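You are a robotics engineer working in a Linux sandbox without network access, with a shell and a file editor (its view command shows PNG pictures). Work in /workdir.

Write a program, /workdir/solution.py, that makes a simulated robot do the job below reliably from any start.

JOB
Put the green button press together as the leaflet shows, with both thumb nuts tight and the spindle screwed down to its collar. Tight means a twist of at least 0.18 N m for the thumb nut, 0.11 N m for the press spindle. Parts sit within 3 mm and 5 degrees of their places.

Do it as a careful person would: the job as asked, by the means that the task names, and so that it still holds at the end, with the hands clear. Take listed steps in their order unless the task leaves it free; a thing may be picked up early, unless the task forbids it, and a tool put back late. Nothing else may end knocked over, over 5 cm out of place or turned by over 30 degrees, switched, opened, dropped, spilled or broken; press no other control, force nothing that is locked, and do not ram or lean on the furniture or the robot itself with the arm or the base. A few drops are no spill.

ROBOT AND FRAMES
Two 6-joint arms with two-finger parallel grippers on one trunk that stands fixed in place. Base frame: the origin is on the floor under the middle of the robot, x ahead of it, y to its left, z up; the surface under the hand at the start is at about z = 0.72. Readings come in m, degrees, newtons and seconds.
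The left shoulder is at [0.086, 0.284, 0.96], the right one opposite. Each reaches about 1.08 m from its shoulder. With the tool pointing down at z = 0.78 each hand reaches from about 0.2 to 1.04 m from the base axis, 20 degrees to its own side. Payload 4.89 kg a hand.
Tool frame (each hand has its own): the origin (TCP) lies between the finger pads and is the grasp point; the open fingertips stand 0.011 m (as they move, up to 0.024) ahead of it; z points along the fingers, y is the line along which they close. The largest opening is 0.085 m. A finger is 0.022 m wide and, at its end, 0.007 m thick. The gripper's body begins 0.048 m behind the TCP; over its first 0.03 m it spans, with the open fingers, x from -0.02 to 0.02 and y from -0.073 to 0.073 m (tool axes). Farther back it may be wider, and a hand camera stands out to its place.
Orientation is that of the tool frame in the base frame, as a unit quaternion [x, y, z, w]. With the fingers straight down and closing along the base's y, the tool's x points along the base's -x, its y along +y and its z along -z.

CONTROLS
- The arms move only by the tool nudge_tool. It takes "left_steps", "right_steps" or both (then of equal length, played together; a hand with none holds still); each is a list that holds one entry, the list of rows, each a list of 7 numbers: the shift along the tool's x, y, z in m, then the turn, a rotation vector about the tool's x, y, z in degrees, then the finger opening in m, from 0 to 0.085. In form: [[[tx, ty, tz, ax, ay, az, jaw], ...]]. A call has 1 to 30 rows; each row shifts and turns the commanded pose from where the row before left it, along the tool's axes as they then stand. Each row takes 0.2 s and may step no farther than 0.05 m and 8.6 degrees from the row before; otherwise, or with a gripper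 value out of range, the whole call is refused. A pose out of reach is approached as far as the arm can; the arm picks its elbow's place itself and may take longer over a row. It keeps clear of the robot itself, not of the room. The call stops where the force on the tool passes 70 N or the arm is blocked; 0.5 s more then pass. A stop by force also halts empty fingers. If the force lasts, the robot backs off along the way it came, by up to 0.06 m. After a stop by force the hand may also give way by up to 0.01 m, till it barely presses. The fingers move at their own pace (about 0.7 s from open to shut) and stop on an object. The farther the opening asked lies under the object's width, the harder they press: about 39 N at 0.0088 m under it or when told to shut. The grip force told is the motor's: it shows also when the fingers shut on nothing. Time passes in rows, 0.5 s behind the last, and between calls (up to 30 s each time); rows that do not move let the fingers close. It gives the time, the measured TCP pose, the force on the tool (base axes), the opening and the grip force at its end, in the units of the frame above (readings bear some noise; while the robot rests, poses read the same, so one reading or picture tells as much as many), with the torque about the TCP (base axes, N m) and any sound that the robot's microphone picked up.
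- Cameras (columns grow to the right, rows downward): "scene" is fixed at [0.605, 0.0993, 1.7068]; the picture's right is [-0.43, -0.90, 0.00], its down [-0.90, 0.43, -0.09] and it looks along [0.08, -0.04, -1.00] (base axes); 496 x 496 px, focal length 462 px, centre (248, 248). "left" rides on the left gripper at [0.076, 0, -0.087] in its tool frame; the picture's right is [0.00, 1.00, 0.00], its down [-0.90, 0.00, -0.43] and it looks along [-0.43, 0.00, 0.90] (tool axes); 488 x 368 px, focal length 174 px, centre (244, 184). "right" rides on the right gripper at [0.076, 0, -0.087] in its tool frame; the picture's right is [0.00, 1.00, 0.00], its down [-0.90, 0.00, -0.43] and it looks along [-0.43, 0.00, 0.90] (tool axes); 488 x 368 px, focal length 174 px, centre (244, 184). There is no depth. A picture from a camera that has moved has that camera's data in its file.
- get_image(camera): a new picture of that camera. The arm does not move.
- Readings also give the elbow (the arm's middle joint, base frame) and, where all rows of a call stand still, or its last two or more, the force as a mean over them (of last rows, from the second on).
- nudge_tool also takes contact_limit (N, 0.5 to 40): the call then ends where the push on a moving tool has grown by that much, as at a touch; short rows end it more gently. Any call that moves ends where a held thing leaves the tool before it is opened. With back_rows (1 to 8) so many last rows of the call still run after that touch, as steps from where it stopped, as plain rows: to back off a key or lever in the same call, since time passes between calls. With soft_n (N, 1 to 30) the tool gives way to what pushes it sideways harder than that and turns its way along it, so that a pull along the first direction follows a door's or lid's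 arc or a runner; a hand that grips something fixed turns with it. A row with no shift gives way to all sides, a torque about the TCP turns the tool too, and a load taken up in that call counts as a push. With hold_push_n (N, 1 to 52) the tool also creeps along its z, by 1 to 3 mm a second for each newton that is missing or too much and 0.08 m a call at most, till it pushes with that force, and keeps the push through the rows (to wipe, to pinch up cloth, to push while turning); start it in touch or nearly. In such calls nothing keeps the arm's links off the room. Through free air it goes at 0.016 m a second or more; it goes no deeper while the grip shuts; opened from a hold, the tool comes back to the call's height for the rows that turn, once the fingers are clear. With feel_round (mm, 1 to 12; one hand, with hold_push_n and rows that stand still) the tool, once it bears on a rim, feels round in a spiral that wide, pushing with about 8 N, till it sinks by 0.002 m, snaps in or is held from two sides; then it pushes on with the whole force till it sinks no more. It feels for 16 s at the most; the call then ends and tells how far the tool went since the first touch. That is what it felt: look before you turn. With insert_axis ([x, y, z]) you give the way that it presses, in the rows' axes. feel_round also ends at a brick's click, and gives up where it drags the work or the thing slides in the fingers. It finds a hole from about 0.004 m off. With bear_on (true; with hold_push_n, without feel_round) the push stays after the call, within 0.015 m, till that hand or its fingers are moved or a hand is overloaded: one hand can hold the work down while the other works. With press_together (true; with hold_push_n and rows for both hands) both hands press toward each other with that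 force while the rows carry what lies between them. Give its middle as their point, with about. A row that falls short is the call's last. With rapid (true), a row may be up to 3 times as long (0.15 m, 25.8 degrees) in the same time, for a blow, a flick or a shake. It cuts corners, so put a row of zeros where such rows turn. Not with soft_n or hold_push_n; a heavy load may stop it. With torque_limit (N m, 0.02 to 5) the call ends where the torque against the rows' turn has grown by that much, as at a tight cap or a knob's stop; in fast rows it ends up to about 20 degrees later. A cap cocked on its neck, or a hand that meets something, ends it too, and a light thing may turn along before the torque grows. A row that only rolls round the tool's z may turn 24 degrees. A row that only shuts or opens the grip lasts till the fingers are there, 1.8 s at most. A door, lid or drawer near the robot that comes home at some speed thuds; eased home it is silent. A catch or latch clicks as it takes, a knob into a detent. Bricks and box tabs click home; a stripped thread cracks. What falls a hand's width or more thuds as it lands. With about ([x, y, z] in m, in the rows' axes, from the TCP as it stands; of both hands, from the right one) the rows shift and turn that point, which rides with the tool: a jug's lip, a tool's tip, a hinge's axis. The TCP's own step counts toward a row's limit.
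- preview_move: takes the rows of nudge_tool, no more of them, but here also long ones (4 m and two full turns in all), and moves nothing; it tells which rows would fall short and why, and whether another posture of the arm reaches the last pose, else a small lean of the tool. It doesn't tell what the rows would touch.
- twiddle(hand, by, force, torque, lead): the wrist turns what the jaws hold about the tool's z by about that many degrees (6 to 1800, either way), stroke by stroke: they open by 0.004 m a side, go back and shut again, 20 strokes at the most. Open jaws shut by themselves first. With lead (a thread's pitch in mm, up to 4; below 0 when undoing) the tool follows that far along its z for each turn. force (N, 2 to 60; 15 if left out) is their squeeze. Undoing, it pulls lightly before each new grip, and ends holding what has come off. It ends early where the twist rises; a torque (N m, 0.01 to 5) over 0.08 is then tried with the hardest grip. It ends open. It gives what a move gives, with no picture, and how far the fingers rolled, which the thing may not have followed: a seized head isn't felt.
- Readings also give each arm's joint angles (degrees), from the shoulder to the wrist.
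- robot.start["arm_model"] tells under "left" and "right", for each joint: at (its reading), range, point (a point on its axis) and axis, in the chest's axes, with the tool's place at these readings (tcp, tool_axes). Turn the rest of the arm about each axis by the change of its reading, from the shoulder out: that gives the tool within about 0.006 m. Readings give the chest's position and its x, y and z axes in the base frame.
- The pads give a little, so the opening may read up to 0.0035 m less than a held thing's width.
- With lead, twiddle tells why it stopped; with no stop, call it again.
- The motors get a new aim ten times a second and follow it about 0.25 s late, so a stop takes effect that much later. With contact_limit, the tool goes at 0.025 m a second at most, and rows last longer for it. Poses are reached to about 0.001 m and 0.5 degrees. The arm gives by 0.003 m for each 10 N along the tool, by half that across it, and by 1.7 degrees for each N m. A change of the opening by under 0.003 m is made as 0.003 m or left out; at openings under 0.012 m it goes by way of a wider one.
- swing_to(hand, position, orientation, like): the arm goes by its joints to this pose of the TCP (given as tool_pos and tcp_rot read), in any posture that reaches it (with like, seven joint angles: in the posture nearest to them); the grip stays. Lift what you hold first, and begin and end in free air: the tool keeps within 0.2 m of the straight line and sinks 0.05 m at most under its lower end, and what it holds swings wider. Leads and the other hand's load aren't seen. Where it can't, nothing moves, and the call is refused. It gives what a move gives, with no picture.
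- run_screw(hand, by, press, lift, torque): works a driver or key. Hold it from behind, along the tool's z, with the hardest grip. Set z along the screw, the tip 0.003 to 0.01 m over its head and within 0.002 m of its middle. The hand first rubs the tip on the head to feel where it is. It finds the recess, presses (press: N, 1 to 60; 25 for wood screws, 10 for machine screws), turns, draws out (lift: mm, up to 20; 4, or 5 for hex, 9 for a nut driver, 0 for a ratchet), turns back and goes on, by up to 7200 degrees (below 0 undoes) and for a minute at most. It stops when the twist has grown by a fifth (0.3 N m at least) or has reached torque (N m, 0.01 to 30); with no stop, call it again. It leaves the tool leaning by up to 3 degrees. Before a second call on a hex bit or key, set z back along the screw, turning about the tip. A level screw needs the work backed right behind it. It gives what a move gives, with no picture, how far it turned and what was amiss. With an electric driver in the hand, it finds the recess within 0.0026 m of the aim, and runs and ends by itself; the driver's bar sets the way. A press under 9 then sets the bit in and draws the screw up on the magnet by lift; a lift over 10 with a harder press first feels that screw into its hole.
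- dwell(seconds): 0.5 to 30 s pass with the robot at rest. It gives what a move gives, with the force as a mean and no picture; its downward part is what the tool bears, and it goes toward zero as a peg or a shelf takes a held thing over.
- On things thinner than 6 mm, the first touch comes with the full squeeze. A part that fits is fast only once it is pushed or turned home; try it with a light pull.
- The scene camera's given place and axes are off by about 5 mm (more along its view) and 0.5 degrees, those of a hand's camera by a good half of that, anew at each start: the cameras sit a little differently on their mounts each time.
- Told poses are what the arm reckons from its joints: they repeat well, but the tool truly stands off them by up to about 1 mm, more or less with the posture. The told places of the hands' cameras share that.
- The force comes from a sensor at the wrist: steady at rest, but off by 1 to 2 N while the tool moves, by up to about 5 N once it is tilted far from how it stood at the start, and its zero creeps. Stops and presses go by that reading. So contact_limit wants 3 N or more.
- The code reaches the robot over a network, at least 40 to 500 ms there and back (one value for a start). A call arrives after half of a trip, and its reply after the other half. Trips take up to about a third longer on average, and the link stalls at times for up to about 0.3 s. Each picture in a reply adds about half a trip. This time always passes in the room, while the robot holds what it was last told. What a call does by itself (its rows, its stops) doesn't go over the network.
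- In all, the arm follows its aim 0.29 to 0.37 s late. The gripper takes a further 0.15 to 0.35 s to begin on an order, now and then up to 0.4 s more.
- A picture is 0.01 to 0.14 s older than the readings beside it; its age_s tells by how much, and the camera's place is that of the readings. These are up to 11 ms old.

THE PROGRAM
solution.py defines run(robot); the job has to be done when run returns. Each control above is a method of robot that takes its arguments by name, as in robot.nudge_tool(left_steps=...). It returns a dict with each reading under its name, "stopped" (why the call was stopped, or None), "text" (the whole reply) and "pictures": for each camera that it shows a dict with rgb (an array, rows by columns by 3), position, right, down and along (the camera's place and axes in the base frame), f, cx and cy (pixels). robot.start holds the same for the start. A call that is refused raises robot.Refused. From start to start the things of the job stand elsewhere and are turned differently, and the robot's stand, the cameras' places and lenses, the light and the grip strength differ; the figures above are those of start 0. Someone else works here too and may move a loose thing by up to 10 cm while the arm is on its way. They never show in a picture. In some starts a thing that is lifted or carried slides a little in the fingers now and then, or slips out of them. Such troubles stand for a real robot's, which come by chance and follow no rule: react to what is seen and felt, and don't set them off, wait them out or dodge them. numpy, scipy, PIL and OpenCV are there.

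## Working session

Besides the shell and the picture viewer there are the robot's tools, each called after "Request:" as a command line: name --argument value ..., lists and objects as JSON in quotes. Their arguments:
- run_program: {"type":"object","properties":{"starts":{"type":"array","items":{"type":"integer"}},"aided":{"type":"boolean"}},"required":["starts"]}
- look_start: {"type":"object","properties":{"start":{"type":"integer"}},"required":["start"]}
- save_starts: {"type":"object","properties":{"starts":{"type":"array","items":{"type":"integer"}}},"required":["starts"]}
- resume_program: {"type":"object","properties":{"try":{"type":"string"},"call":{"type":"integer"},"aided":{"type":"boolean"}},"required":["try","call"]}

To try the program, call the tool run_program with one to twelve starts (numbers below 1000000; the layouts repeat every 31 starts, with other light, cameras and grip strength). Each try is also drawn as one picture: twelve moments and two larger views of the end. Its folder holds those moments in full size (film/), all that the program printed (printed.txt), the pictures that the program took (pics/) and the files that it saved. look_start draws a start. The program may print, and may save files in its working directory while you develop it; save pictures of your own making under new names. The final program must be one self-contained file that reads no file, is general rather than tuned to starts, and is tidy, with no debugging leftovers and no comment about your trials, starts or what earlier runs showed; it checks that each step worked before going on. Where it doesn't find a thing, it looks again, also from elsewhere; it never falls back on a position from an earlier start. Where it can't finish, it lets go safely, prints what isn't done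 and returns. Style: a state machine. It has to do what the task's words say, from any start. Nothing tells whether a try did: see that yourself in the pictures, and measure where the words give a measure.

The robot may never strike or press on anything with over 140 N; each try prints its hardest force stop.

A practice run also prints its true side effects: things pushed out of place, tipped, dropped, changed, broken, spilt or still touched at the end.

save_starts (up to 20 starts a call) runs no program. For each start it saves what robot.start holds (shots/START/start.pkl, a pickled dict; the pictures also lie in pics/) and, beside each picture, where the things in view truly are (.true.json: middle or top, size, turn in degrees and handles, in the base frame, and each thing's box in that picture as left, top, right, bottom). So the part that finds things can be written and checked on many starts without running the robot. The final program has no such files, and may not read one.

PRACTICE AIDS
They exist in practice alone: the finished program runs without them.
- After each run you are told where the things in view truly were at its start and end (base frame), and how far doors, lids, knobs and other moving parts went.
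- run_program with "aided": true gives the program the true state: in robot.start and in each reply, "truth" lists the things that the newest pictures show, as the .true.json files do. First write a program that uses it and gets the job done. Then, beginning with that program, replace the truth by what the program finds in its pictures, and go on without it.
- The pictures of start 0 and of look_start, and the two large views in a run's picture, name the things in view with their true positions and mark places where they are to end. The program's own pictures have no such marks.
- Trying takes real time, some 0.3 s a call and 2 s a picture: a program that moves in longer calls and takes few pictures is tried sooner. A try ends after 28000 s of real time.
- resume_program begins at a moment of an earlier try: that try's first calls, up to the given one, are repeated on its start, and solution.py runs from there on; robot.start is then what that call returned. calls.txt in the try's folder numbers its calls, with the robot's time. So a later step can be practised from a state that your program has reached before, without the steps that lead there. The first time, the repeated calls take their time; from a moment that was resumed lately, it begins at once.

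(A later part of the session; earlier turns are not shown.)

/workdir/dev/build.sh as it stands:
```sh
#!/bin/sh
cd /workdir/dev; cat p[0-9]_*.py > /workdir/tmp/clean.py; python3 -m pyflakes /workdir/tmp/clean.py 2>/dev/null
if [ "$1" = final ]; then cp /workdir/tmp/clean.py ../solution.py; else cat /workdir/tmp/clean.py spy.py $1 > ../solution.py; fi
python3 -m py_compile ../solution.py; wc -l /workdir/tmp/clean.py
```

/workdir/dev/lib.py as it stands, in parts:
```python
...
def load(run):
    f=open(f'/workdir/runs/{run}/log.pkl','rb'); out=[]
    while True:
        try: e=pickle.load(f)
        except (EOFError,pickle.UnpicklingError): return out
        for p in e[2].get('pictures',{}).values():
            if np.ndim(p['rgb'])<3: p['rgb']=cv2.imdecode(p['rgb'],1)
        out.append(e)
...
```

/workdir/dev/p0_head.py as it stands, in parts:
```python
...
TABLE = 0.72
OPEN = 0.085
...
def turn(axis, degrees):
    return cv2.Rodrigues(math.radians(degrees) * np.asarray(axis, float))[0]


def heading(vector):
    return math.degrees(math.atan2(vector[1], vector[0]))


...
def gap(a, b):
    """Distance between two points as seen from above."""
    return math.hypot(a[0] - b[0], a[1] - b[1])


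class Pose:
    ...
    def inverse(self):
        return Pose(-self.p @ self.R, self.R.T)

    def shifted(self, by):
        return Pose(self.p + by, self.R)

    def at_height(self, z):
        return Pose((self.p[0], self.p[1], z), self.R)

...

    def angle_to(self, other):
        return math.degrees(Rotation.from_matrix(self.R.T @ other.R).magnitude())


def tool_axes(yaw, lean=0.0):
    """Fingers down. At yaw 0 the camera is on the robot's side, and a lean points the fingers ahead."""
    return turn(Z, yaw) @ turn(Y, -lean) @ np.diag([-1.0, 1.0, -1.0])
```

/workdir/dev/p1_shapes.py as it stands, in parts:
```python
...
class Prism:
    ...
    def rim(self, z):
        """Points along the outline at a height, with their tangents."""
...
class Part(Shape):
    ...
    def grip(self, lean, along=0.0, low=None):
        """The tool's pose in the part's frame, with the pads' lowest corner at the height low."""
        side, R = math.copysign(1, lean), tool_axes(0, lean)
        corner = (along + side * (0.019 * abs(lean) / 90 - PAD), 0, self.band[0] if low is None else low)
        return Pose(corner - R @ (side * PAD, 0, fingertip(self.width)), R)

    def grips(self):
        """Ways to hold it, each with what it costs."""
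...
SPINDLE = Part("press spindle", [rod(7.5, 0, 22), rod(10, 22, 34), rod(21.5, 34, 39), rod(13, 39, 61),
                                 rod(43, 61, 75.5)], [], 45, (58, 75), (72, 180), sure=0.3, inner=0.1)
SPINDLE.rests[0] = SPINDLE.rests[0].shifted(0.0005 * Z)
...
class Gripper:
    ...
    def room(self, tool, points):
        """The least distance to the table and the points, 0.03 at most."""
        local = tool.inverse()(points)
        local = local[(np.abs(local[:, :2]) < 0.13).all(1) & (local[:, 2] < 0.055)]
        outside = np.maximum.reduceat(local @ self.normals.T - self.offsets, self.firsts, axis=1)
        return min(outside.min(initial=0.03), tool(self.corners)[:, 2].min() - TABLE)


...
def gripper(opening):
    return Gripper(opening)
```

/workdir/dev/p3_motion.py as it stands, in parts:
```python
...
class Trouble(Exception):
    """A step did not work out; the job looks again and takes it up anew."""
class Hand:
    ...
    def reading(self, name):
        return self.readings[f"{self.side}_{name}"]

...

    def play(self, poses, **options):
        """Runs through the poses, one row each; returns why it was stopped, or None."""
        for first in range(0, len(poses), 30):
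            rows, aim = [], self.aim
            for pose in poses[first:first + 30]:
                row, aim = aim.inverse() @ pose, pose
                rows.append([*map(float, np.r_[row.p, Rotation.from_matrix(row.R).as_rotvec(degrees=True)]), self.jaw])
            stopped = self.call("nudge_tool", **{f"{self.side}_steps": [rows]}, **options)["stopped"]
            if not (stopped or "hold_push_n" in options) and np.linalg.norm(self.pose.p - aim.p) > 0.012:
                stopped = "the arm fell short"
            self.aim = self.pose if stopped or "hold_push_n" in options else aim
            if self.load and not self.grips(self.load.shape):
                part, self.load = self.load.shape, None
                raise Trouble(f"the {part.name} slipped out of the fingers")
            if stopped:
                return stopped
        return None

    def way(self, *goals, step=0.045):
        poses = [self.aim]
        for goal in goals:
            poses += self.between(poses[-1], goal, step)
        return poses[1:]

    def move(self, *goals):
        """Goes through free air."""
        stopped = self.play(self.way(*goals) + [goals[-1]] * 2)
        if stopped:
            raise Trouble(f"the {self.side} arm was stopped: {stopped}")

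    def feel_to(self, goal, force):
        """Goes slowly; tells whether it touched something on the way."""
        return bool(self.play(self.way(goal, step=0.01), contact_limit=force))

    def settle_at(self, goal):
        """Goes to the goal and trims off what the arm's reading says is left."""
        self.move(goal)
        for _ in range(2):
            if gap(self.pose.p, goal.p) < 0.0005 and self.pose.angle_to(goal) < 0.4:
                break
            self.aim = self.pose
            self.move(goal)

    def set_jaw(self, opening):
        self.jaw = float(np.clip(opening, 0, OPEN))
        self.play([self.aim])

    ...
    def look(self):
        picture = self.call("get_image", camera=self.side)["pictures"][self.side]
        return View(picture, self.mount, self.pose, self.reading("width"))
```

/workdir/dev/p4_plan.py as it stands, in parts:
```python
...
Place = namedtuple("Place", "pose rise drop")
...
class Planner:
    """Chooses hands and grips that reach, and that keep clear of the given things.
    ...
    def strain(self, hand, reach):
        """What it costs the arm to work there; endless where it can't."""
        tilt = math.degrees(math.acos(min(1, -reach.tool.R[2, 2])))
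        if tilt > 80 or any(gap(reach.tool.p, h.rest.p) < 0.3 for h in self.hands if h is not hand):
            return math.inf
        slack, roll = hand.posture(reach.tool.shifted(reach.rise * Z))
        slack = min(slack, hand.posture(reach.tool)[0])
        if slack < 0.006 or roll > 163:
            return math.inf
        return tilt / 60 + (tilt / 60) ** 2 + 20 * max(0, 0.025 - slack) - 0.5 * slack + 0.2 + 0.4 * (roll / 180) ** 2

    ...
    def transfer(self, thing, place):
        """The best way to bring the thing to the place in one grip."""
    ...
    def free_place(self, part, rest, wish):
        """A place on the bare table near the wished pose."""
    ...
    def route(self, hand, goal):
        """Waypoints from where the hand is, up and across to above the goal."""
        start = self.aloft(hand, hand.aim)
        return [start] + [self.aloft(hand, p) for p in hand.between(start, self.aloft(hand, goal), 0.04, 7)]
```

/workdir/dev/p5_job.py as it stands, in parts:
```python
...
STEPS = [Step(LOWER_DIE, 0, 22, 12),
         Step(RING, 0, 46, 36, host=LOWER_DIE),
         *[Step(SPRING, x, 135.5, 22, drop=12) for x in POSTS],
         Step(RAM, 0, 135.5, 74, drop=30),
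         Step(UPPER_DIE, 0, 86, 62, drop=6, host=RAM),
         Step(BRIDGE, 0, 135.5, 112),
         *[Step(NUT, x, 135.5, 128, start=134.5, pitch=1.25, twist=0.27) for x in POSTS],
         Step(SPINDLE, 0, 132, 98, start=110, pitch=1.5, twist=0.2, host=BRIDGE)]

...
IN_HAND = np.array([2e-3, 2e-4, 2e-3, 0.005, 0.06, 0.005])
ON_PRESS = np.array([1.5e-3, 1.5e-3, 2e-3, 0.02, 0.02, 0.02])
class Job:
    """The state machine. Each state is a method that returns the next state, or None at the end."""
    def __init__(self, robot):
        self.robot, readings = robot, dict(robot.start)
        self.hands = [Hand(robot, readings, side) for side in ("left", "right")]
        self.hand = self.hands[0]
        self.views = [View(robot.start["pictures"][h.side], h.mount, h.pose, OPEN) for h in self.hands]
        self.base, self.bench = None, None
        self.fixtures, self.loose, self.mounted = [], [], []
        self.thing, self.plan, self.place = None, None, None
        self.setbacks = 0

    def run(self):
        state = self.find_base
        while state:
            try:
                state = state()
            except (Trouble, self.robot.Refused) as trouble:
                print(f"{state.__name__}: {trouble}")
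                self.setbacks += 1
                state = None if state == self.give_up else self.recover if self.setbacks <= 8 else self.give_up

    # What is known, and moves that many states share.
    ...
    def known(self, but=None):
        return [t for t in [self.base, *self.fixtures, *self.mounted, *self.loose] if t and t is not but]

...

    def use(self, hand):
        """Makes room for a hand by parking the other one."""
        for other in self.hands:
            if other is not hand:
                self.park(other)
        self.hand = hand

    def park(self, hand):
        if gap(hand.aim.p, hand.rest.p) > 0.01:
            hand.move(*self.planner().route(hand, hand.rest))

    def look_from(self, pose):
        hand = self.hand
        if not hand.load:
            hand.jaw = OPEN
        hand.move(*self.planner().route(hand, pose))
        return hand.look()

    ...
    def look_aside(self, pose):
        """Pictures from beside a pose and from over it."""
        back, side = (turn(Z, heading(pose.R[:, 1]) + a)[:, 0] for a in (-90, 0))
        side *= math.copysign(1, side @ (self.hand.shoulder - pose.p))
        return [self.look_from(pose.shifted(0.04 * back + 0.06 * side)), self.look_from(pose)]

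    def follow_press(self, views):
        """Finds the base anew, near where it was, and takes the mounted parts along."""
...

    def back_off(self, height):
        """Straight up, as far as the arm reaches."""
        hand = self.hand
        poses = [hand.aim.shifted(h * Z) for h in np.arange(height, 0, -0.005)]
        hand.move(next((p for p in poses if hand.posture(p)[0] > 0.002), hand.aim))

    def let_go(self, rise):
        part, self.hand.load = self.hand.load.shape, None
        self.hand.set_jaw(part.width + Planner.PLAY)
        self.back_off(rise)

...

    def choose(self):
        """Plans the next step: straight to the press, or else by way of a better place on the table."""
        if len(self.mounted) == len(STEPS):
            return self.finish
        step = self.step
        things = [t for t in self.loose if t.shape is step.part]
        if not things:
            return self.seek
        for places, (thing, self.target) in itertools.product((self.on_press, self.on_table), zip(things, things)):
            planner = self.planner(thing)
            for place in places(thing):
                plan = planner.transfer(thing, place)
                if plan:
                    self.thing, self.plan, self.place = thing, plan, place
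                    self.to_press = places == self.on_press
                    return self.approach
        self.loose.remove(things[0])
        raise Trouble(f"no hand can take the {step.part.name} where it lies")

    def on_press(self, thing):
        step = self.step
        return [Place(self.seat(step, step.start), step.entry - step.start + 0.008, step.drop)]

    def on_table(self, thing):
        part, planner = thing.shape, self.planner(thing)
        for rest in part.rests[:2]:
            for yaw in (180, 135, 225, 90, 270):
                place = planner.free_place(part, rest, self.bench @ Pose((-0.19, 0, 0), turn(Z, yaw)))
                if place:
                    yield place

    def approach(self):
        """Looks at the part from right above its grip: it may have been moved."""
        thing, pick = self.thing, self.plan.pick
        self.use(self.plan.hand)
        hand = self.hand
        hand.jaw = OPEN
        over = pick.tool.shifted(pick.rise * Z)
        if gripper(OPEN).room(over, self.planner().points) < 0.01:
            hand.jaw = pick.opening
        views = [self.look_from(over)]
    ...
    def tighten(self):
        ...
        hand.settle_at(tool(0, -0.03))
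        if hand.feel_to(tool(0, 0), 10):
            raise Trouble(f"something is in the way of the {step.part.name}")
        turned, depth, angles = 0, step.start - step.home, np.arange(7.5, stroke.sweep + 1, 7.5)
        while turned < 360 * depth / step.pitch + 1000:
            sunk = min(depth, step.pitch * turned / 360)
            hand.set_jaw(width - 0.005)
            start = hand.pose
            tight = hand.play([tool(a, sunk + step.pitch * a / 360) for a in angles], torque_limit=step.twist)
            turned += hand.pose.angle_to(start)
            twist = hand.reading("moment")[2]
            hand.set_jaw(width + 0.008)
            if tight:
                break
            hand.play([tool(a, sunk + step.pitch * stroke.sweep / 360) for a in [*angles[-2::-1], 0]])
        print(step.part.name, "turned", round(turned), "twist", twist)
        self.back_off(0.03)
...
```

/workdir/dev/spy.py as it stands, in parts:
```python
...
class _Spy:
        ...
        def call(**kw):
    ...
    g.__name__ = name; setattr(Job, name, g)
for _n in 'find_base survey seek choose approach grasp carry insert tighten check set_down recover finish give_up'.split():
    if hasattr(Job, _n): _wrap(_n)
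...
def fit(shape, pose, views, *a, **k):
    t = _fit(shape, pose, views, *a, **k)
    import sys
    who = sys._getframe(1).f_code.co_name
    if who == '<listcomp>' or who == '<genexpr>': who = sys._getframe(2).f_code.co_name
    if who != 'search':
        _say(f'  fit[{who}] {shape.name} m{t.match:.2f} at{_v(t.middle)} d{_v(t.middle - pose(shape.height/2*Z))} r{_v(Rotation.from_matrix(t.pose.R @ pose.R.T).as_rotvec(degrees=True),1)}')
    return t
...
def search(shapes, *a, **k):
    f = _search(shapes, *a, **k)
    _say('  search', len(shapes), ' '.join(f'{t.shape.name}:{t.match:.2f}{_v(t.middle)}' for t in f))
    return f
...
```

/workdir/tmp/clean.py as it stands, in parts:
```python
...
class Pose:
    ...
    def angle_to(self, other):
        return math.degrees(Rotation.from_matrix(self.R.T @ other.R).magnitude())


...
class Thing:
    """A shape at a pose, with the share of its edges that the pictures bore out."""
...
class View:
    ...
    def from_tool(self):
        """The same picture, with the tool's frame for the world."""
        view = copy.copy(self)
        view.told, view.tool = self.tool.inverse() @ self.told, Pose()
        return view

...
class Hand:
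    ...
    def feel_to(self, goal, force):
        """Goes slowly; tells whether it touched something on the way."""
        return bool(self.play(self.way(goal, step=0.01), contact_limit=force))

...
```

```bash
cd /workdir/runs/012_start0; awk '/== tighten call/{n++} n>=2' log.txt | awk '/torque grew/&&!s{s=1} s' | cut -c1-150 | grep -v "^    [0-9]* t[0-9]* [lr] 1  p\|^    [0-9]* t[0-9]* [lr] 24  p" | sed 's/contact_limit/cl/; s/torque_limit/tl/'; python3 - <<'EOF'
exec(open('/workdir/dev/lib.py').read())
L=[l for l in load('012_start0') if l[0]=='nudge_tool' and l[2]['stopped'] and 'torque' in l[2]['stopped']]
print(L[0][2]['text'][:700])
EOF
echo; grep -A12 "== approach.*step 6" ../012_start1/log.txt | cut -c1-150
```

```text
    361 t782 l 24 {'tl': 0.27} p(785.2 134.8 882.4) F(0.4 0.5 -0.5) M[0.02, 0.02, -0.12] w29.2 stopped in row 10 (left hand): the torque gre
    363 t785 l 3  p(784.9 134.6 912.6) F(0.2 -0.1 -1.0) M[0.04, -0.01, -0.02] w38.4 
== check call 363 step 8
    364 t788 l 5  p(817.0 199.8 912.2) F(-0.3 0.1 -0.9) M[0.03, -0.08, -0.01] w85.3 
    366 t790 l 5  p(785.1 134.5 911.9) F(-0.1 0.1 0.1) M[0.03, -0.02, -0.01] w85.3 
  fit[follow_press] press base m0.65 at(785.0 74.7 787.8) d(-0.1 0.2 -0.0) r(0.0 -0.0 -0.0)
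  fit[check] thumb nut m0.65 at(785.4 134.9 855.5) d(0.3 0.2 -0.0) r(0.4 0.0 -0.0)
  fit[check] thumb nut m0.24 at(784.4 135.6 862.4) d(-0.7 0.9 -0.6) r(-0.2 -0.2 -0.0)
== choose call 367 step 9
== approach call 367 step 9
    368 t794 l 16  p(418.4 448.5 1020.0) F(0.8 -0.2 -0.5) M[0.06, 0.08, -0.02] w85.3 
    369 t799 r 17  p(672.4 5.9 906.8) F(-0.7 0.3 -0.3) M[0.01, -0.08, -0.08] w85.3 
    371 t801 r 5  p(672.6 5.7 814.4) F(-0.3 0.6 -0.8) M[0.04, -0.07, -0.08] w85.3 
    372 t802 r 3  p(675.1 5.4 815.8) F(-0.3 0.5 -0.8) M[0.02, -0.08, -0.09] w85.3 
    373 t804 r 3  p(675.6 4.3 815.7) F(-0.3 0.7 -0.7) M[0.0, -0.06, -0.1] w85.3 
  fit[approach] press spindle m0.39 at(708.8 30.5 735.7) d(1.2 0.8 0.0) r(-0.0 0.0 -0.2)
== grasp call 374 step 9
    376 t807 r 3  p(677.5 5.5 816.4) F(-0.3 0.4 -0.8) M[0.06, -0.08, -0.06] w58.1 
    377 t808 r 3  p(676.4 5.5 815.7) F(-0.1 0.7 -1.1) M[0.02, -0.09, -0.1] w58.1 
    378 t812 r 7 {'cl': 10} p(676.3 5.5 755.6) F(0.1 0.7 -0.2) M[-0.02, 0.01, -0.05] w58.1 
    380 t815 r 4  p(675.7 5.4 815.8) F(0.2 0.6 -1.7) M[0.01, -0.01, -0.08] w46.9 
== carry call 380 step 9
    381 t821 r 27  p(738.5 14.4 966.3) F(0.2 -0.2 -1.4) M[0.05, 0.04, 0.0] w46.9 
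    383 t824 r 5  p(786.1 68.2 966.6) F(0.3 -0.7 -1.7) M[0.14, 0.07, 0.0] w46.9 
  fit[carry] press spindle m0.34 at(-18.8 -0.1 42.7) d(-0.1 -0.1 1.0) r(-0.1 -0.5 -0.0)
  fit[follow_press] press base m0.53 at(785.7 73.9 787.8) d(0.8 -0.8 -0.0) r(0.0 -0.0 0.1)
== insert call 384 step 9
    385 t825 r 4  p(786.9 68.2 966.3) F(0.4 -0.9 -1.8) M[0.15, 0.07, 0.01] w46.9 
    386 t827 r 3  p(786.8 68.1 943.3) F(0.6 -0.4 -1.3) M[0.08, 0.11, 0.05] w46.9 
    387 t828 r 3  p(786.8 68.2 943.1) F(0.4 -0.3 -1.4) M[0.08, 0.09, 0.04] w46.9 
    388 t830 r 3  p(787.7 67.9 942.8) F(0.3 -0.2 -1.5) M[0.07, 0.08, 0.03] w46.9 
    389 t832 r 4 {'cl': 4} p(787.7 67.1 911.7) F(0.8 -0.2 -0.3) M[0.02, 0.12, 0.06] w46.9 stopped in row 4 (right hand): the force on the t
    391 t835 r 3  p(787.7 67.1 931.7) F(0.7 -0.3 -0.9) M[0.11, 0.13, 0.02] w58.5 
== tighten call 391 step 9
    392 t840 r 19  p(421.6 -450.4 1020.4) F(-0.4 0.0 -0.5) M[0.01, -0.05, -0.01] w58.5 
    393 t844 l 15  p(738.3 126.7 948.6) F(-0.2 0.4 -0.3) M[-0.03, -0.04, -0.01] w85.3 
    395 t846 l 5  p(785.5 73.3 948.7) F(0.2 0.6 -0.6) M[-0.04, 0.0, 0.01] w85.3 
  fit[follow_press] press base m0.72 at(785.2 74.7 787.8) d(-0.5 0.8 -0.0) r(-0.0 -0.0 -0.1)
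    397 t848 l 3  p(785.5 74.7 939.4) F(0.2 0.0 0.0) M[0.03, -0.01, 0.02] w58.5 
    398 t849 l 3  p(785.6 74.6 940.6) F(0.3 0.0 -0.5) M[0.04, 0.0, -0.01] w58.5 
    399 t851 l 4 {'cl': 10} p(785.5 74.6 910.5) F(0.7 0.0 -0.3) M[0.04, 0.07, 0.01] w58.5 
    401 t858 l 24 {'tl': 0.2} p(785.6 74.4 909.2) F(4.8 -2.3 -0.1) M[0.04, -0.07, 0.03] w46.9 
    405 t872 l 24 {'tl': 0.2} p(785.7 74.4 909.0) F(3.5 -2.1 -0.5) M[0.07, -0.06, 0.03] w46.9 
    409 t887 l 24 {'tl': 0.2} p(785.7 74.3 909.4) F(4.0 -1.4 -0.4) M[-0.04, -0.02, 0.03] w46.9 
    413 t901 l 24 {'tl': 0.2} p(785.7 74.4 908.8) F(3.8 -1.8 0.0) M[0.06, 0.03, 0.03] w46.9 
    417 t915 l 24 {'tl': 0.2} p(785.6 74.2 909.0) F(4.1 -1.7 0.3) M[0.0, -0.03, 0.03] w46.9 
    421 t931 l 24 {'tl': 0.2} p(785.7 74.7 909.5) F(3.7 -1.8 -1.8) M[0.02, -0.02, 0.03] w46.9 
    425 t946 l 24 {'tl': 0.2} p(785.6 74.3 909.2) F(4.2 -1.9 0.4) M[0.02, -0.06, 0.02] w46.9 
    429 t961 l 24 {'tl': 0.2} p(785.7 74.4 909.0) F(0.0 0.5 -0.4) M[-0.06, -0.03, 0.07] w46.9 stopped in row 24 (left hand): the torque grew
    431 t964 l 3  p(785.6 74.1 939.2) F(0.6 -0.1 -0.6) M[0.04, 0.05, -0.01] w53.7 
== check call 431 step 9
    432 t966 l 5  p(717.0 50.7 939.0) F(0.5 -0.1 -0.6) M[0.05, 0.05, -0.02] w85.3 
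    434 t968 l 5  p(785.3 74.8 939.0) F(-0.2 -0.2 -0.5) M[0.05, -0.05, 0.0] w85.3 
  fit[follow_press] press base m0.76 at(785.0 74.9 787.8) d(-0.3 0.2 0.0) r(0.0 -0.0 -0.1)
  fit[check] press spindle m0.37 at(784.8 75.3 855.7) d(-0.1 0.4 -0.0) r(-0.1 -0.3 -0.0)
  fit[check] press spindle m0.09 at(783.9 75.1 889.6) d(-1.0 0.3 -0.1) r(-0.1 -0.3 0.0)
== choose call 435 step 10
== finish call 435 step 10
    436 t973 l 18  p(419.6 449.1 1019.2) F(0.1 -0.5 0.1) M[0.11, -0.02, 0.0] w85.3 
time_s: 565.7
left_tool_pos: [0.7853, 0.015, 0.8822]
left_tcp_rot: [-0.146, 0.989, 0.0, 0.001]
left_contact_force: [-0.1, 0.4, -0.4]
left_moment: [-0.03, -0.04, -0.14]
left_width: 0.0292
left_gripper_force: 19.4
left_joint angles: [19.9, 52.9, 0.0, 50.8, 103.7, 90.0, 36.7]
left_elbow: [0.3761, 0.2979, 1.2169]
right_tool_pos: [0.4189, -0.4497, 1.0193]
right_tcp_rot: [-0.002, 1.0, 0.0, -0.002]
right_contact_force: [-0.7, 0.4, 0.4]
right_moment: [-0.05, -0.11, -0.02]
right_width: 0.0432
right_gripper_force: 0.1
right_joint angles: [-26.5, -19.9, 0.0, 124.4, 104.4, 90.1, -26.7]
right_elbow: [-0.0659, -0.3489, 1.3599]
left joints allow a turn about the tool's z of: [210.0, -130.0]
chest position:

== approach call 183 step 6
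    184 t368 r 18  p(419.7 -449.5 1020.3) F(-0.2 -0.3 -0.3) M[0.09, 0.01, -0.01] w85.3 
    185 t372 l 15  p(810.4 251.1 899.5) F(-0.2 -0.5 0.2) M[0.04, -0.04, 0.01] w85.3 
    187 t374 l 5  p(810.6 251.2 807.0) F(-0.3 -0.1 0.4) M[-0.01, -0.05, 0.03] w85.3 
    188 t376 l 3  p(808.6 251.5 806.2) F(0.3 0.0 0.7) M[-0.01, 0.04, 0.01] w85.3 
    189 t377 l 3  p(809.9 251.6 806.3) F(-0.6 0.5 0.1) M[-0.1, -0.1, 0.01] w85.3 
  fit[approach] press bridge m0.45 at(809.3 251.5 730.0) d(-0.1 -0.0 -0.0) r(-0.0 0.0 0.0)
== grasp call 190 step 6
    191 t380 l 1  p(809.9 251.7 806.3) F(-0.7 0.2 0.1) M[-0.05, -0.1, 0.02] w49.3 
    192 t381 l 3  p(809.9 251.7 806.3) F(-0.5 0.0 0.3) M[-0.02, -0.07, 0.01] w49.3 
    193 t383 l 3  p(808.7 251.2 806.4) F(-0.2 0.0 0.4) M[0.0, -0.05, 0.01] w49.3 
    194 t385 l 3  p(809.5 252.1 806.4) F(0.0 -0.1 0.1) M[0.01, -0.02, 0.01] w49.3 
    195 t388 l 6 {'contact_limit': 10} p(809.9 251.9 746.9) F(-0.2 -0.2 0.3) M[0.02, -0.03, 0.01] w49.3 
```

View /workdir/runs/012_start0/film.png

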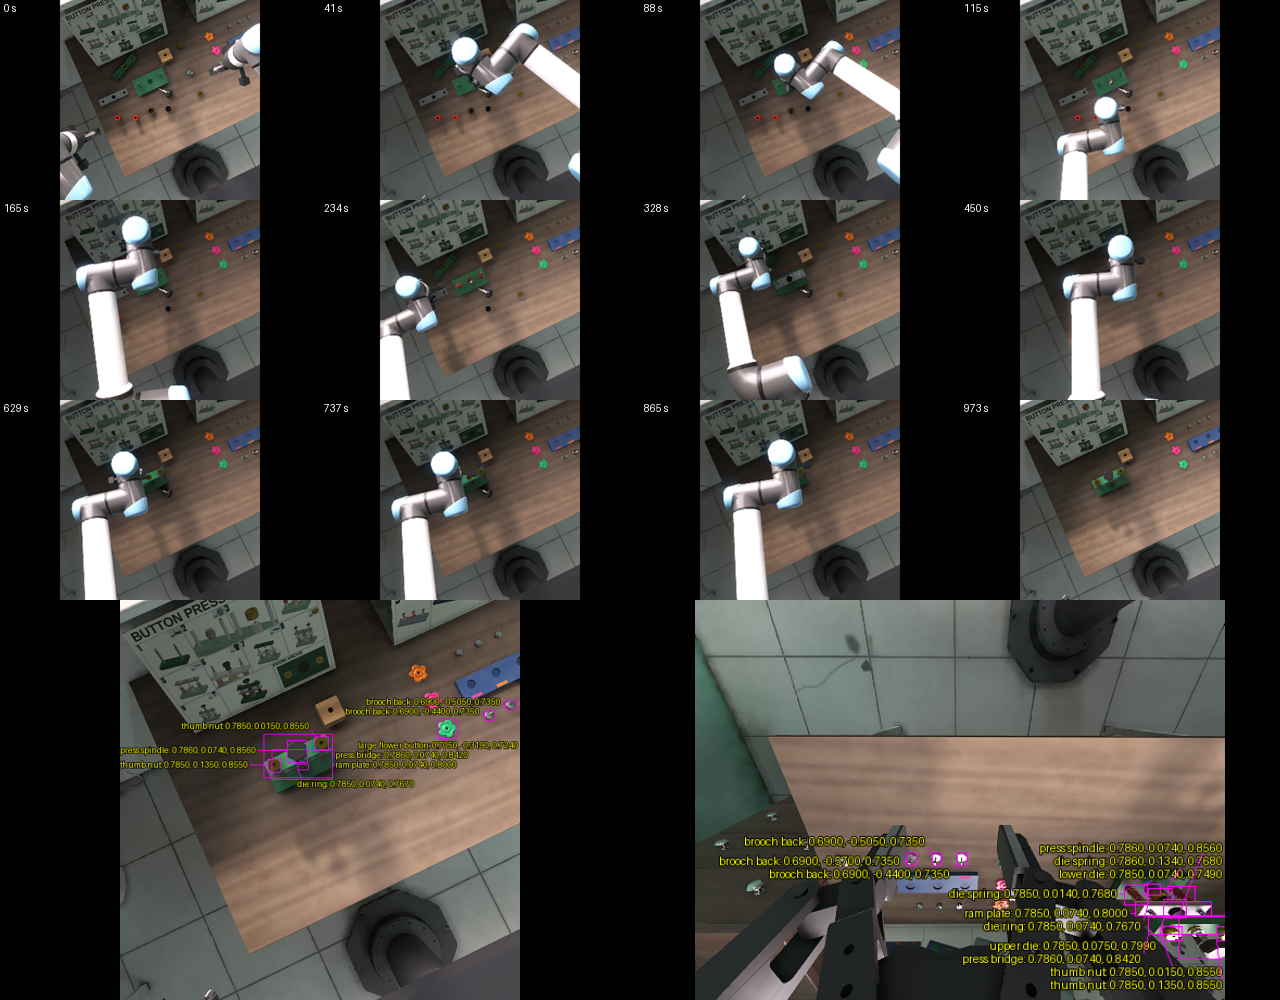

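```bash
cd /workdir/dev; cat > /workdir/tmp/b1.py <<'EOF'
exec(open('/workdir/dev/lib.py').read())
L=[l for l in load('012_start0') if l[0] in('start','nudge_tool')]
print([l for l in L if l[2].get('stopped') and 'torque' in l[2]['stopped']][0][2]['stopped'])
print([l for l in L if l[2].get('stopped')][0][2]['stopped'])
P=lambda d,h:Pose(d[h+'_tool_pos'],Rotation.from_quat(d[h+'_tcp_rot']).as_matrix())
print([l for l in L if l[2].get('stopped')][0][2]['left_tcp_rot'])
def test(fp,fa):
    aim={h:P(L[0][2],h) for h in ('left','right')}; E=[]; A=[]
    for n,kw,d in L[1:]:
        h='left' if 'left_steps' in kw else 'right'
        for r in kw[h+'_steps'][0]:
            aim[h]=aim[h]@Pose(fp(np.array(r[:3])),Rotation.from_rotvec(fa(np.array(r[3:6])),degrees=True).as_matrix())
        if d['stopped']: aim[h]=P(d,h)
        else: E.append((P(d,h).p-aim[h].p)*1000); A.append(P(d,h).angle_to(aim[h]))
    E=np.array(E); return np.sqrt((E**2).mean(0)),np.abs(E).max(0),round(float(np.mean(A)),3)
I=lambda x:x
print('none',test(I,I))
for dp in (3,4,5):
    for da in (1,2,3): print(dp,da,test(lambda x:np.round(x,dp),lambda x:np.round(x,da)))
for th in (5e-5,1e-4,3e-4): print('dead',th,test(lambda x:x*(np.linalg.norm(x)>th),I))
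EOF
python3 /workdir/tmp/b1.py
```

```text
stopped in row 9 (left hand): the torque grew by the amount asked; the commanded pose is now the measured one
stopped in row 3 (right hand): the force on the tool changed by as much as was asked; the commanded pose now lies on the row's line, as far along as the tool got
[-0.001, 1.0, -0.002, 0.0]
none (array([0.87, 0.59, 2.  ]), array([3.27, 2.38, 6.85]), 0.283)
3 1 (array([1.84, 2.4 , 4.66]), array([ 7.44,  9.91, 10.94]), 0.532)
3 2 (array([1.22, 1.73, 4.17]), array([5.93, 6.35, 9.47]), 0.286)
3 3 (array([1.26, 1.7 , 4.21]), array([5.61, 6.57, 9.56]), 0.283)
4 1 (array([1.29, 1.19, 1.4 ]), array([3.63, 4.29, 3.84]), 0.532)
4 2 (array([0.9 , 0.65, 0.95]), array([3.74, 2.24, 2.42]), 0.286)
4 3 (array([0.82, 0.59, 0.98]), array([3.38, 2.14, 2.46]), 0.283)
5 1 (array([1.33, 1.2 , 2.24]), array([3.72, 4.59, 7.85]), 0.532)
5 2 (array([0.92, 0.62, 2.25]), array([3.57, 2.46, 7.85]), 0.286)
5 3 (array([0.86, 0.58, 2.25]), array([3.25, 2.37, 7.85]), 0.283)
dead 5e-05 (array([0.87, 0.59, 1.22]), array([3.27, 2.38, 2.86]), 0.283)
dead 0.0001 (array([0.87, 0.59, 1.22]), array([3.27, 2.38, 2.86]), 0.283)
dead 0.0003 (array([0.88, 0.59, 1.22]), array([3.27, 2.38, 2.86]), 0.283)
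```

```bash
cd /workdir/dev
python3 - <<'EOF'
s=open('p3_motion.py').read()
a=s.index('    def play'); b=s.index('    def way')
s=s[:a]+'''    def play(self, poses, **options):
        """Runs through the poses, one row each; returns why it was stopped, or None."""
        for first in range(0, len(poses), 30):
            rows, aim = [], self.aim
            for pose in poses[first:first + 30]:
                row = aim.inverse() @ pose
                shift, swing = row.p.round(4), Rotation.from_matrix(row.R).as_rotvec(degrees=True).round(2)
                rows.append([*map(float, shift), *map(float, swing), self.jaw])
                aim = aim @ Pose(shift, Rotation.from_rotvec(swing, degrees=True).as_matrix())
            stopped = self.call("nudge_tool", **{f"{self.side}_steps": [rows]}, **options)["stopped"]
            if not (stopped or "hold_push_n" in options) and np.linalg.norm(self.pose.p - aim.p) > 0.012:
                stopped = "the arm fell short"
            if stopped and "row's line" in stopped:
                self.aim = aim.at_height(self.pose.p[2])
            else:
                self.aim = self.pose if stopped or "hold_push_n" in options else aim
            if self.load and not self.grips(self.load.shape):
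                part, self.load = self.load.shape, None
                raise Trouble(f"the {part.name} slipped out of the fingers")
            if stopped:
                return stopped
        return None

'''+s[b:]
s=s.replace('''    def feel_to(self, goal, force):
        """Goes slowly; tells whether it touched something on the way."""
        return bool(self.play(self.way(goal, step=0.01), contact_limit=force))
''','''    def lower(self, z, force):
        """Goes slowly straight down to a height, or till it touches; tells how far above it the tool stands."""
        self.play(self.way(self.aim.at_height(z), step=0.01), contact_limit=force)
        return self.pose.p[2] - z
''')
s=s.replace('''    def settle_at(self, goal):
        """Goes to the goal and trims off what the arm's reading says is left."""
        self.move(goal)
        for _ in range(2):
            if gap(self.pose.p, goal.p) < 0.0005 and self.pose.angle_to(goal) < 0.4:
                break
            self.aim = self.pose
            self.move(goal)
''','''    def settle_at(self, goal, within=0.0006):
        """Goes to the goal and trims off what the arm's reading says is left."""
        self.move(goal)
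        for _ in range(2):
            pose = self.pose
            square = pose.angle_to(goal) < 0.55
            if square and gap(pose.p, goal.p) < within and abs(pose.p[2] - goal.p[2]) < 0.001:
                break
            self.aim = Pose(pose.p, self.aim.R if square else pose.R)
            self.move(goal)
''')
open('p3_motion.py','w').write(s)

s=open('p0_head.py').read()
s=s.replace('''    def angle_to(self, other):''','''    def tilt(self, axis=Z):
        """The angle between its z and the axis."""
        return math.degrees(math.acos(max(-1.0, min(1.0, self.R[:, 2] @ axis))))

    def angle_to(self, other):''')
open('p0_head.py','w').write(s)
s=open('p4_plan.py').read()
s=s.replace("tilt = math.degrees(math.acos(min(1, -reach.tool.R[2, 2])))","tilt = reach.tool.tilt(-Z)")
open('p4_plan.py','w').write(s)
s=open('p1_shapes.py').read()
s=s.replace("[], 45, (58, 75)","[], 47, (58, 75)")
open('p1_shapes.py','w').write(s)

s=open('p5_job.py').read()
s=s.replace("start=110, pitch=1.5","start=110, pitch=3")
a=s.index('    def choose(self)')
s=s[:a]+'''    def choose(self):
        """Plans the next step: straight to the press, or else by way of a better place on the table."""
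        if len(self.mounted) == len(STEPS):
            return self.finish
        things = [t for t in self.loose if t.shape is self.step.part]
        if not things:
            return self.seek
        for self.direct, thing in itertools.product((True, False), things):
            planner = self.planner(thing)
            plans = (planner.transfer(thing, p) for p in ([self.on_press()] if self.direct else self.on_table(thing)))
            self.thing, self.plan = thing, next(filter(None, plans), None)
            if self.plan:
                return self.approach
        raise Trouble(f"no hand can take the {self.step.part.name} where it lies")

    def approach(self):
        """Looks at the part from right above its grip: it may have been moved."""
        thing, pick = self.thing, self.plan.pick
        self.use(self.plan.hand)
        hand, planner = self.hand, self.planner()
        over = pick.tool.shifted(pick.rise * Z)
        hand.jaw = OPEN if gripper(OPEN).room(over, planner.points) > 0.01 else pick.opening
        hand.move(*planner.route(hand, over), over)
        seen = fit(thing.shape, thing.pose, [hand.look()], self.known(thing), reaches=(4, 3, 2, 1.5, 1.5))
        if seen.match < 0.8 * thing.shape.sure:
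            raise Trouble(f"the {thing.shape.name} is not where it was")
        shift = seen.pose @ thing.pose.inverse()
        thing.pose = seen.pose
        self.plan = self.plan._replace(pick=pick._replace(tool=shift @ pick.tool, part=shift @ pick.part))
        return self.grasp

    def grasp(self):
        hand, thing, pick = self.hand, self.thing, self.plan.pick
        hand.jaw = pick.opening
        hand.settle_at(pick.tool.shifted(pick.rise * Z), within=0.001)
        if hand.lower(pick.tool.p[2], 8) > 0.002:
            raise Trouble(f"something is in the way of the {thing.shape.name}")
        hand.set_jaw(0)
        if not hand.grips(thing.shape):
            raise Trouble(f"the jaws missed the {thing.shape.name}")
        held = hand.pose.inverse() @ pick.part
        hand.load = Thing(thing.shape, Pose((held.p[0], 0, held.p[2]), self.plan.grip.R.T))
        self.loose.remove(thing)
        self.back_off(pick.rise)
        return self.carry if self.direct else self.set_down

    def carry(self):
        """Brings the part over the press, and sees how both truly stand."""
        hand, load, put = self.hand, self.hand.load, self.plan.put
        views = self.look_aside(put.tool.shifted(put.rise * Z))
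        self.see_hold(views[-1])
        self.follow_press(views)
        put = self.planner().put(hand, load.pose.inverse(), load.shape, self.on_press())
        if not put:
            raise Trouble(f"the {load.shape.name} cannot reach its seat as it is held")
        self.plan = self.plan._replace(put=put)
        return self.insert

    def insert(self):
        """Lowers the part into its seat, and feels round for the way in where it meets a rim."""
        hand, step, put = self.hand, self.step, self.plan.put
        over = put.tool.shifted(put.rise * Z)
        hand.move(*self.planner().route(hand, over))
        hand.settle_at(over)
        felt, left = 0, math.inf
        while left > 0.0025:
            before, left = left, hand.lower(put.tool.p[2] - 0.002, 4) - 0.002
            if left > max(0.0025, before - 0.001):
                felt += 1
                if felt > 2:
                    raise Trouble(f"the {step.part.name} does not go in")
                hand.play([hand.aim] * 2, hold_push_n=8, feel_round=4, insert_axis=[*map(float, -hand.aim.R[2])])
                left = hand.pose.p[2] - put.tool.p[2]
        self.thing, self.tight = Thing(step.part, self.seat(step, step.start)), False
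        self.let_go(put.rise + 0.01)
        return self.tighten if step.pitch else self.check

    def tighten(self):
        """Turns a threaded part down stroke by stroke, till it takes the twist."""
        step, thing = self.step, self.thing
        self.loose.append(thing)
        stroke = self.planner(thing).stroke(thing)
        if not stroke:
            raise Trouble(f"no hand can turn the {step.part.name}")
        self.use(stroke.hand)
        hand, width = self.hand, step.part.width
        height = thing.pose.p[2] - TABLE

        def tool(angle, height):
            return Pose(self.seat(step, max(height, step.home)).p, turn(Z, stroke.yaw - angle)) @ stroke.grip

        self.follow_press(self.look_aside(tool(0, height + 0.03)))
        hand.jaw = width + Planner.PLAY
        hand.settle_at(tool(0, height + 0.03))
        if hand.lower(tool(0, height).p[2], 8) > 0.002:
            raise Trouble(f"something is in the way of the {step.part.name}")
        angles, lead = np.arange(7.5, stroke.sweep + 1, 7.5), step.pitch / 360
        while True:
            hand.set_jaw(width - 0.006)
            if not hand.grips(step.part):
                raise Trouble(f"the jaws missed the {step.part.name}")
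            if hand.play([tool(a, height - lead * a) for a in angles], torque_limit=step.twist):
                break
            height -= lead * stroke.sweep
            if height < step.home - 2.5 * step.pitch:
                raise Trouble(f"the {step.part.name} does not get tight")
            hand.set_jaw(width + 0.008)
            hand.play([tool(a, height) for a in [*angles[-2::-1], 0]])
        hand.set_jaw(width + 0.008)
        hand.move(tool(20, height))
        hand.play([hand.aim] * 4)
        hand.set_jaw(0)
        hand.play([hand.aim] * 4)
        for a in range(21, 33):
            hand.play([tool(a, height)] * 4)
        hand.set_jaw(width + 0.008)
        hand.play([hand.aim] * 4)
        self.tight = True
        self.back_off(0.03)
        return self.check

    def check(self):
        """Looks whether the part is home, or else where on the press it stands."""
        step, hand = self.step, self.hand
        self.forget(self.thing)
        seat = self.seat(step, step.entry)
        views = self.look_aside(Pose(seat.p + 0.04 * Z, hand.aim.R))
        self.follow_press(views)
        seen = max((fit(step.part, self.seat(step, height), views, self.known(), ON_PRESS)
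                    for height in np.linspace(step.home, step.entry, 2 + int((step.entry - step.home) / 0.006))),
                   key=lambda t: t.match)
        if seen.match < 0.8 * step.part.sure:
            return self.look_near
        home = self.seat(step, step.home)
        sits = np.linalg.norm(seen.pose.p - home.p) < 0.0027 and seen.pose.tilt() < 4
        self.thing = seen
        if sits and (self.tight or not step.pitch):
            self.mounted.append(Thing(step.part, Pose((*seen.pose.p[:2], home.p[2]), home.R)))
            self.setbacks, self.tight, self.thing = 0, False, None
            return self.choose
        self.note(f"the {step.part.name} is not home yet")
        if step.pitch:
            return self.tighten
        self.loose.append(seen)
        return self.choose

    def set_down(self):
        """Sets the part down on the table, to take it anew."""
        hand, load = self.hand, self.hand.load
        planner = self.planner()
        puts = (planner.put(hand, load.pose.inverse(), load.shape, place) for place in self.on_table(load))
        put = next(filter(None, puts), None)
        if not put:
            raise Trouble(f"there is no room to set the {load.shape.name} down")
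        hand.move(*planner.route(hand, put.tool), put.tool.shifted(0.025 * Z))
        hand.lower(put.tool.p[2] - 0.006, 5)
        self.thing = Thing(load.shape, put.part)
        self.loose.append(self.thing)
        self.let_go(put.rise)
        return self.choose

    def recover(self):
        """Gets the hand free, and looks for the part again."""
        hand = self.hand
        if not hand.load:
            hand.set_jaw(max(hand.reading("width"), self.step.part.width) + 0.008)
        self.back_off(0.06)
        if hand.load:
            return self.set_down
        if not self.base:
            return self.find_base
        self.forget(self.thing)
        return self.check if gap(hand.pose.p, self.base.pose.p) < 0.1 else self.look_near

    def look_near(self):
        """Looks for the part on the table round the hand."""
        hand = self.hand
        middle = hand.pose.p
        yaw = heading(middle - hand.shoulder)
        views = [self.look_from(Pose((*middle[:2], TABLE + 0.18), tool_axes(yaw + a, 10))) for a in (-50, 50)]
        self.loose += search([self.step.part], views, self.known(), middle, 0.2, fallen=True)
        return self.choose

    def finish(self):
        for hand in self.hands:
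            self.park(hand)
        print("The press is put together.")

    def give_up(self):
        print("Not done:", ", ".join(step.part.name for step in STEPS[len(self.mounted):]))


def run(robot):
    Job(robot).run()
'''
s=s.replace('''                print(f"{state.__name__}: {trouble}")
                self.setbacks += 1
                state = None if state == self.give_up else self.recover if self.setbacks <= 8 else self.give_up
''','''                self.note(trouble)
                state = None if state == self.give_up else self.recover
            if state and self.setbacks > 8:
                state, self.setbacks = self.give_up, 0

    def note(self, setback):
        print(f"Setback: {setback}.")
        self.setbacks += 1
''')
s=s.replace('''        self.thing, self.plan, self.place = None, None, None
''','''        self.thing, self.plan, self.direct, self.tight = None, None, True, False
''')
s=s.replace('''    def use(self, hand):''','''    def on_press(self):
        step = self.step
        return Place(self.seat(step, step.start), step.entry - step.start + 0.008, step.drop)

    def on_table(self, thing):
        part, planner = thing.shape, self.planner(thing)
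        for rest, yaw in itertools.product(part.rests[:2], (180, 135, 225, 90, 270)):
            place = planner.free_place(part, rest, self.bench @ Pose((-0.19, 0, 0), turn(Z, yaw)))
            if place:
                yield place

    def forget(self, thing):
        self.loose = [t for t in self.loose if t is not thing]

    def use(self, hand):''')
s=s.replace('''    def back_off(self, height):''','''    def see_hold(self, view):
        """Looks whether the part has slid in the fingers, and if so how it is held now."""
        load = self.hand.load
        seen = fit(load.shape, load.pose, [view.from_tool()], freedom=IN_HAND, reaches=(6, 4, 2, 1.5, 1.5))
        if seen.match < 0.8 * load.shape.sure:
            raise Trouble(f"the {load.shape.name} has shifted in the fingers")
        if np.linalg.norm(seen.middle - load.middle) > 0.0025 or seen.pose.angle_to(load.pose) > 3.5:
            load.pose = seen.pose

    def back_off(self, height):''')
open('p5_job.py','w').write(s)
s=open('spy.py').read()
s=s.replace("set_down recover","set_down look_near recover")
open('spy.py','w').write(s)
EOF
./build.sh
```

```text
1236 /workdir/tmp/clean.py
```

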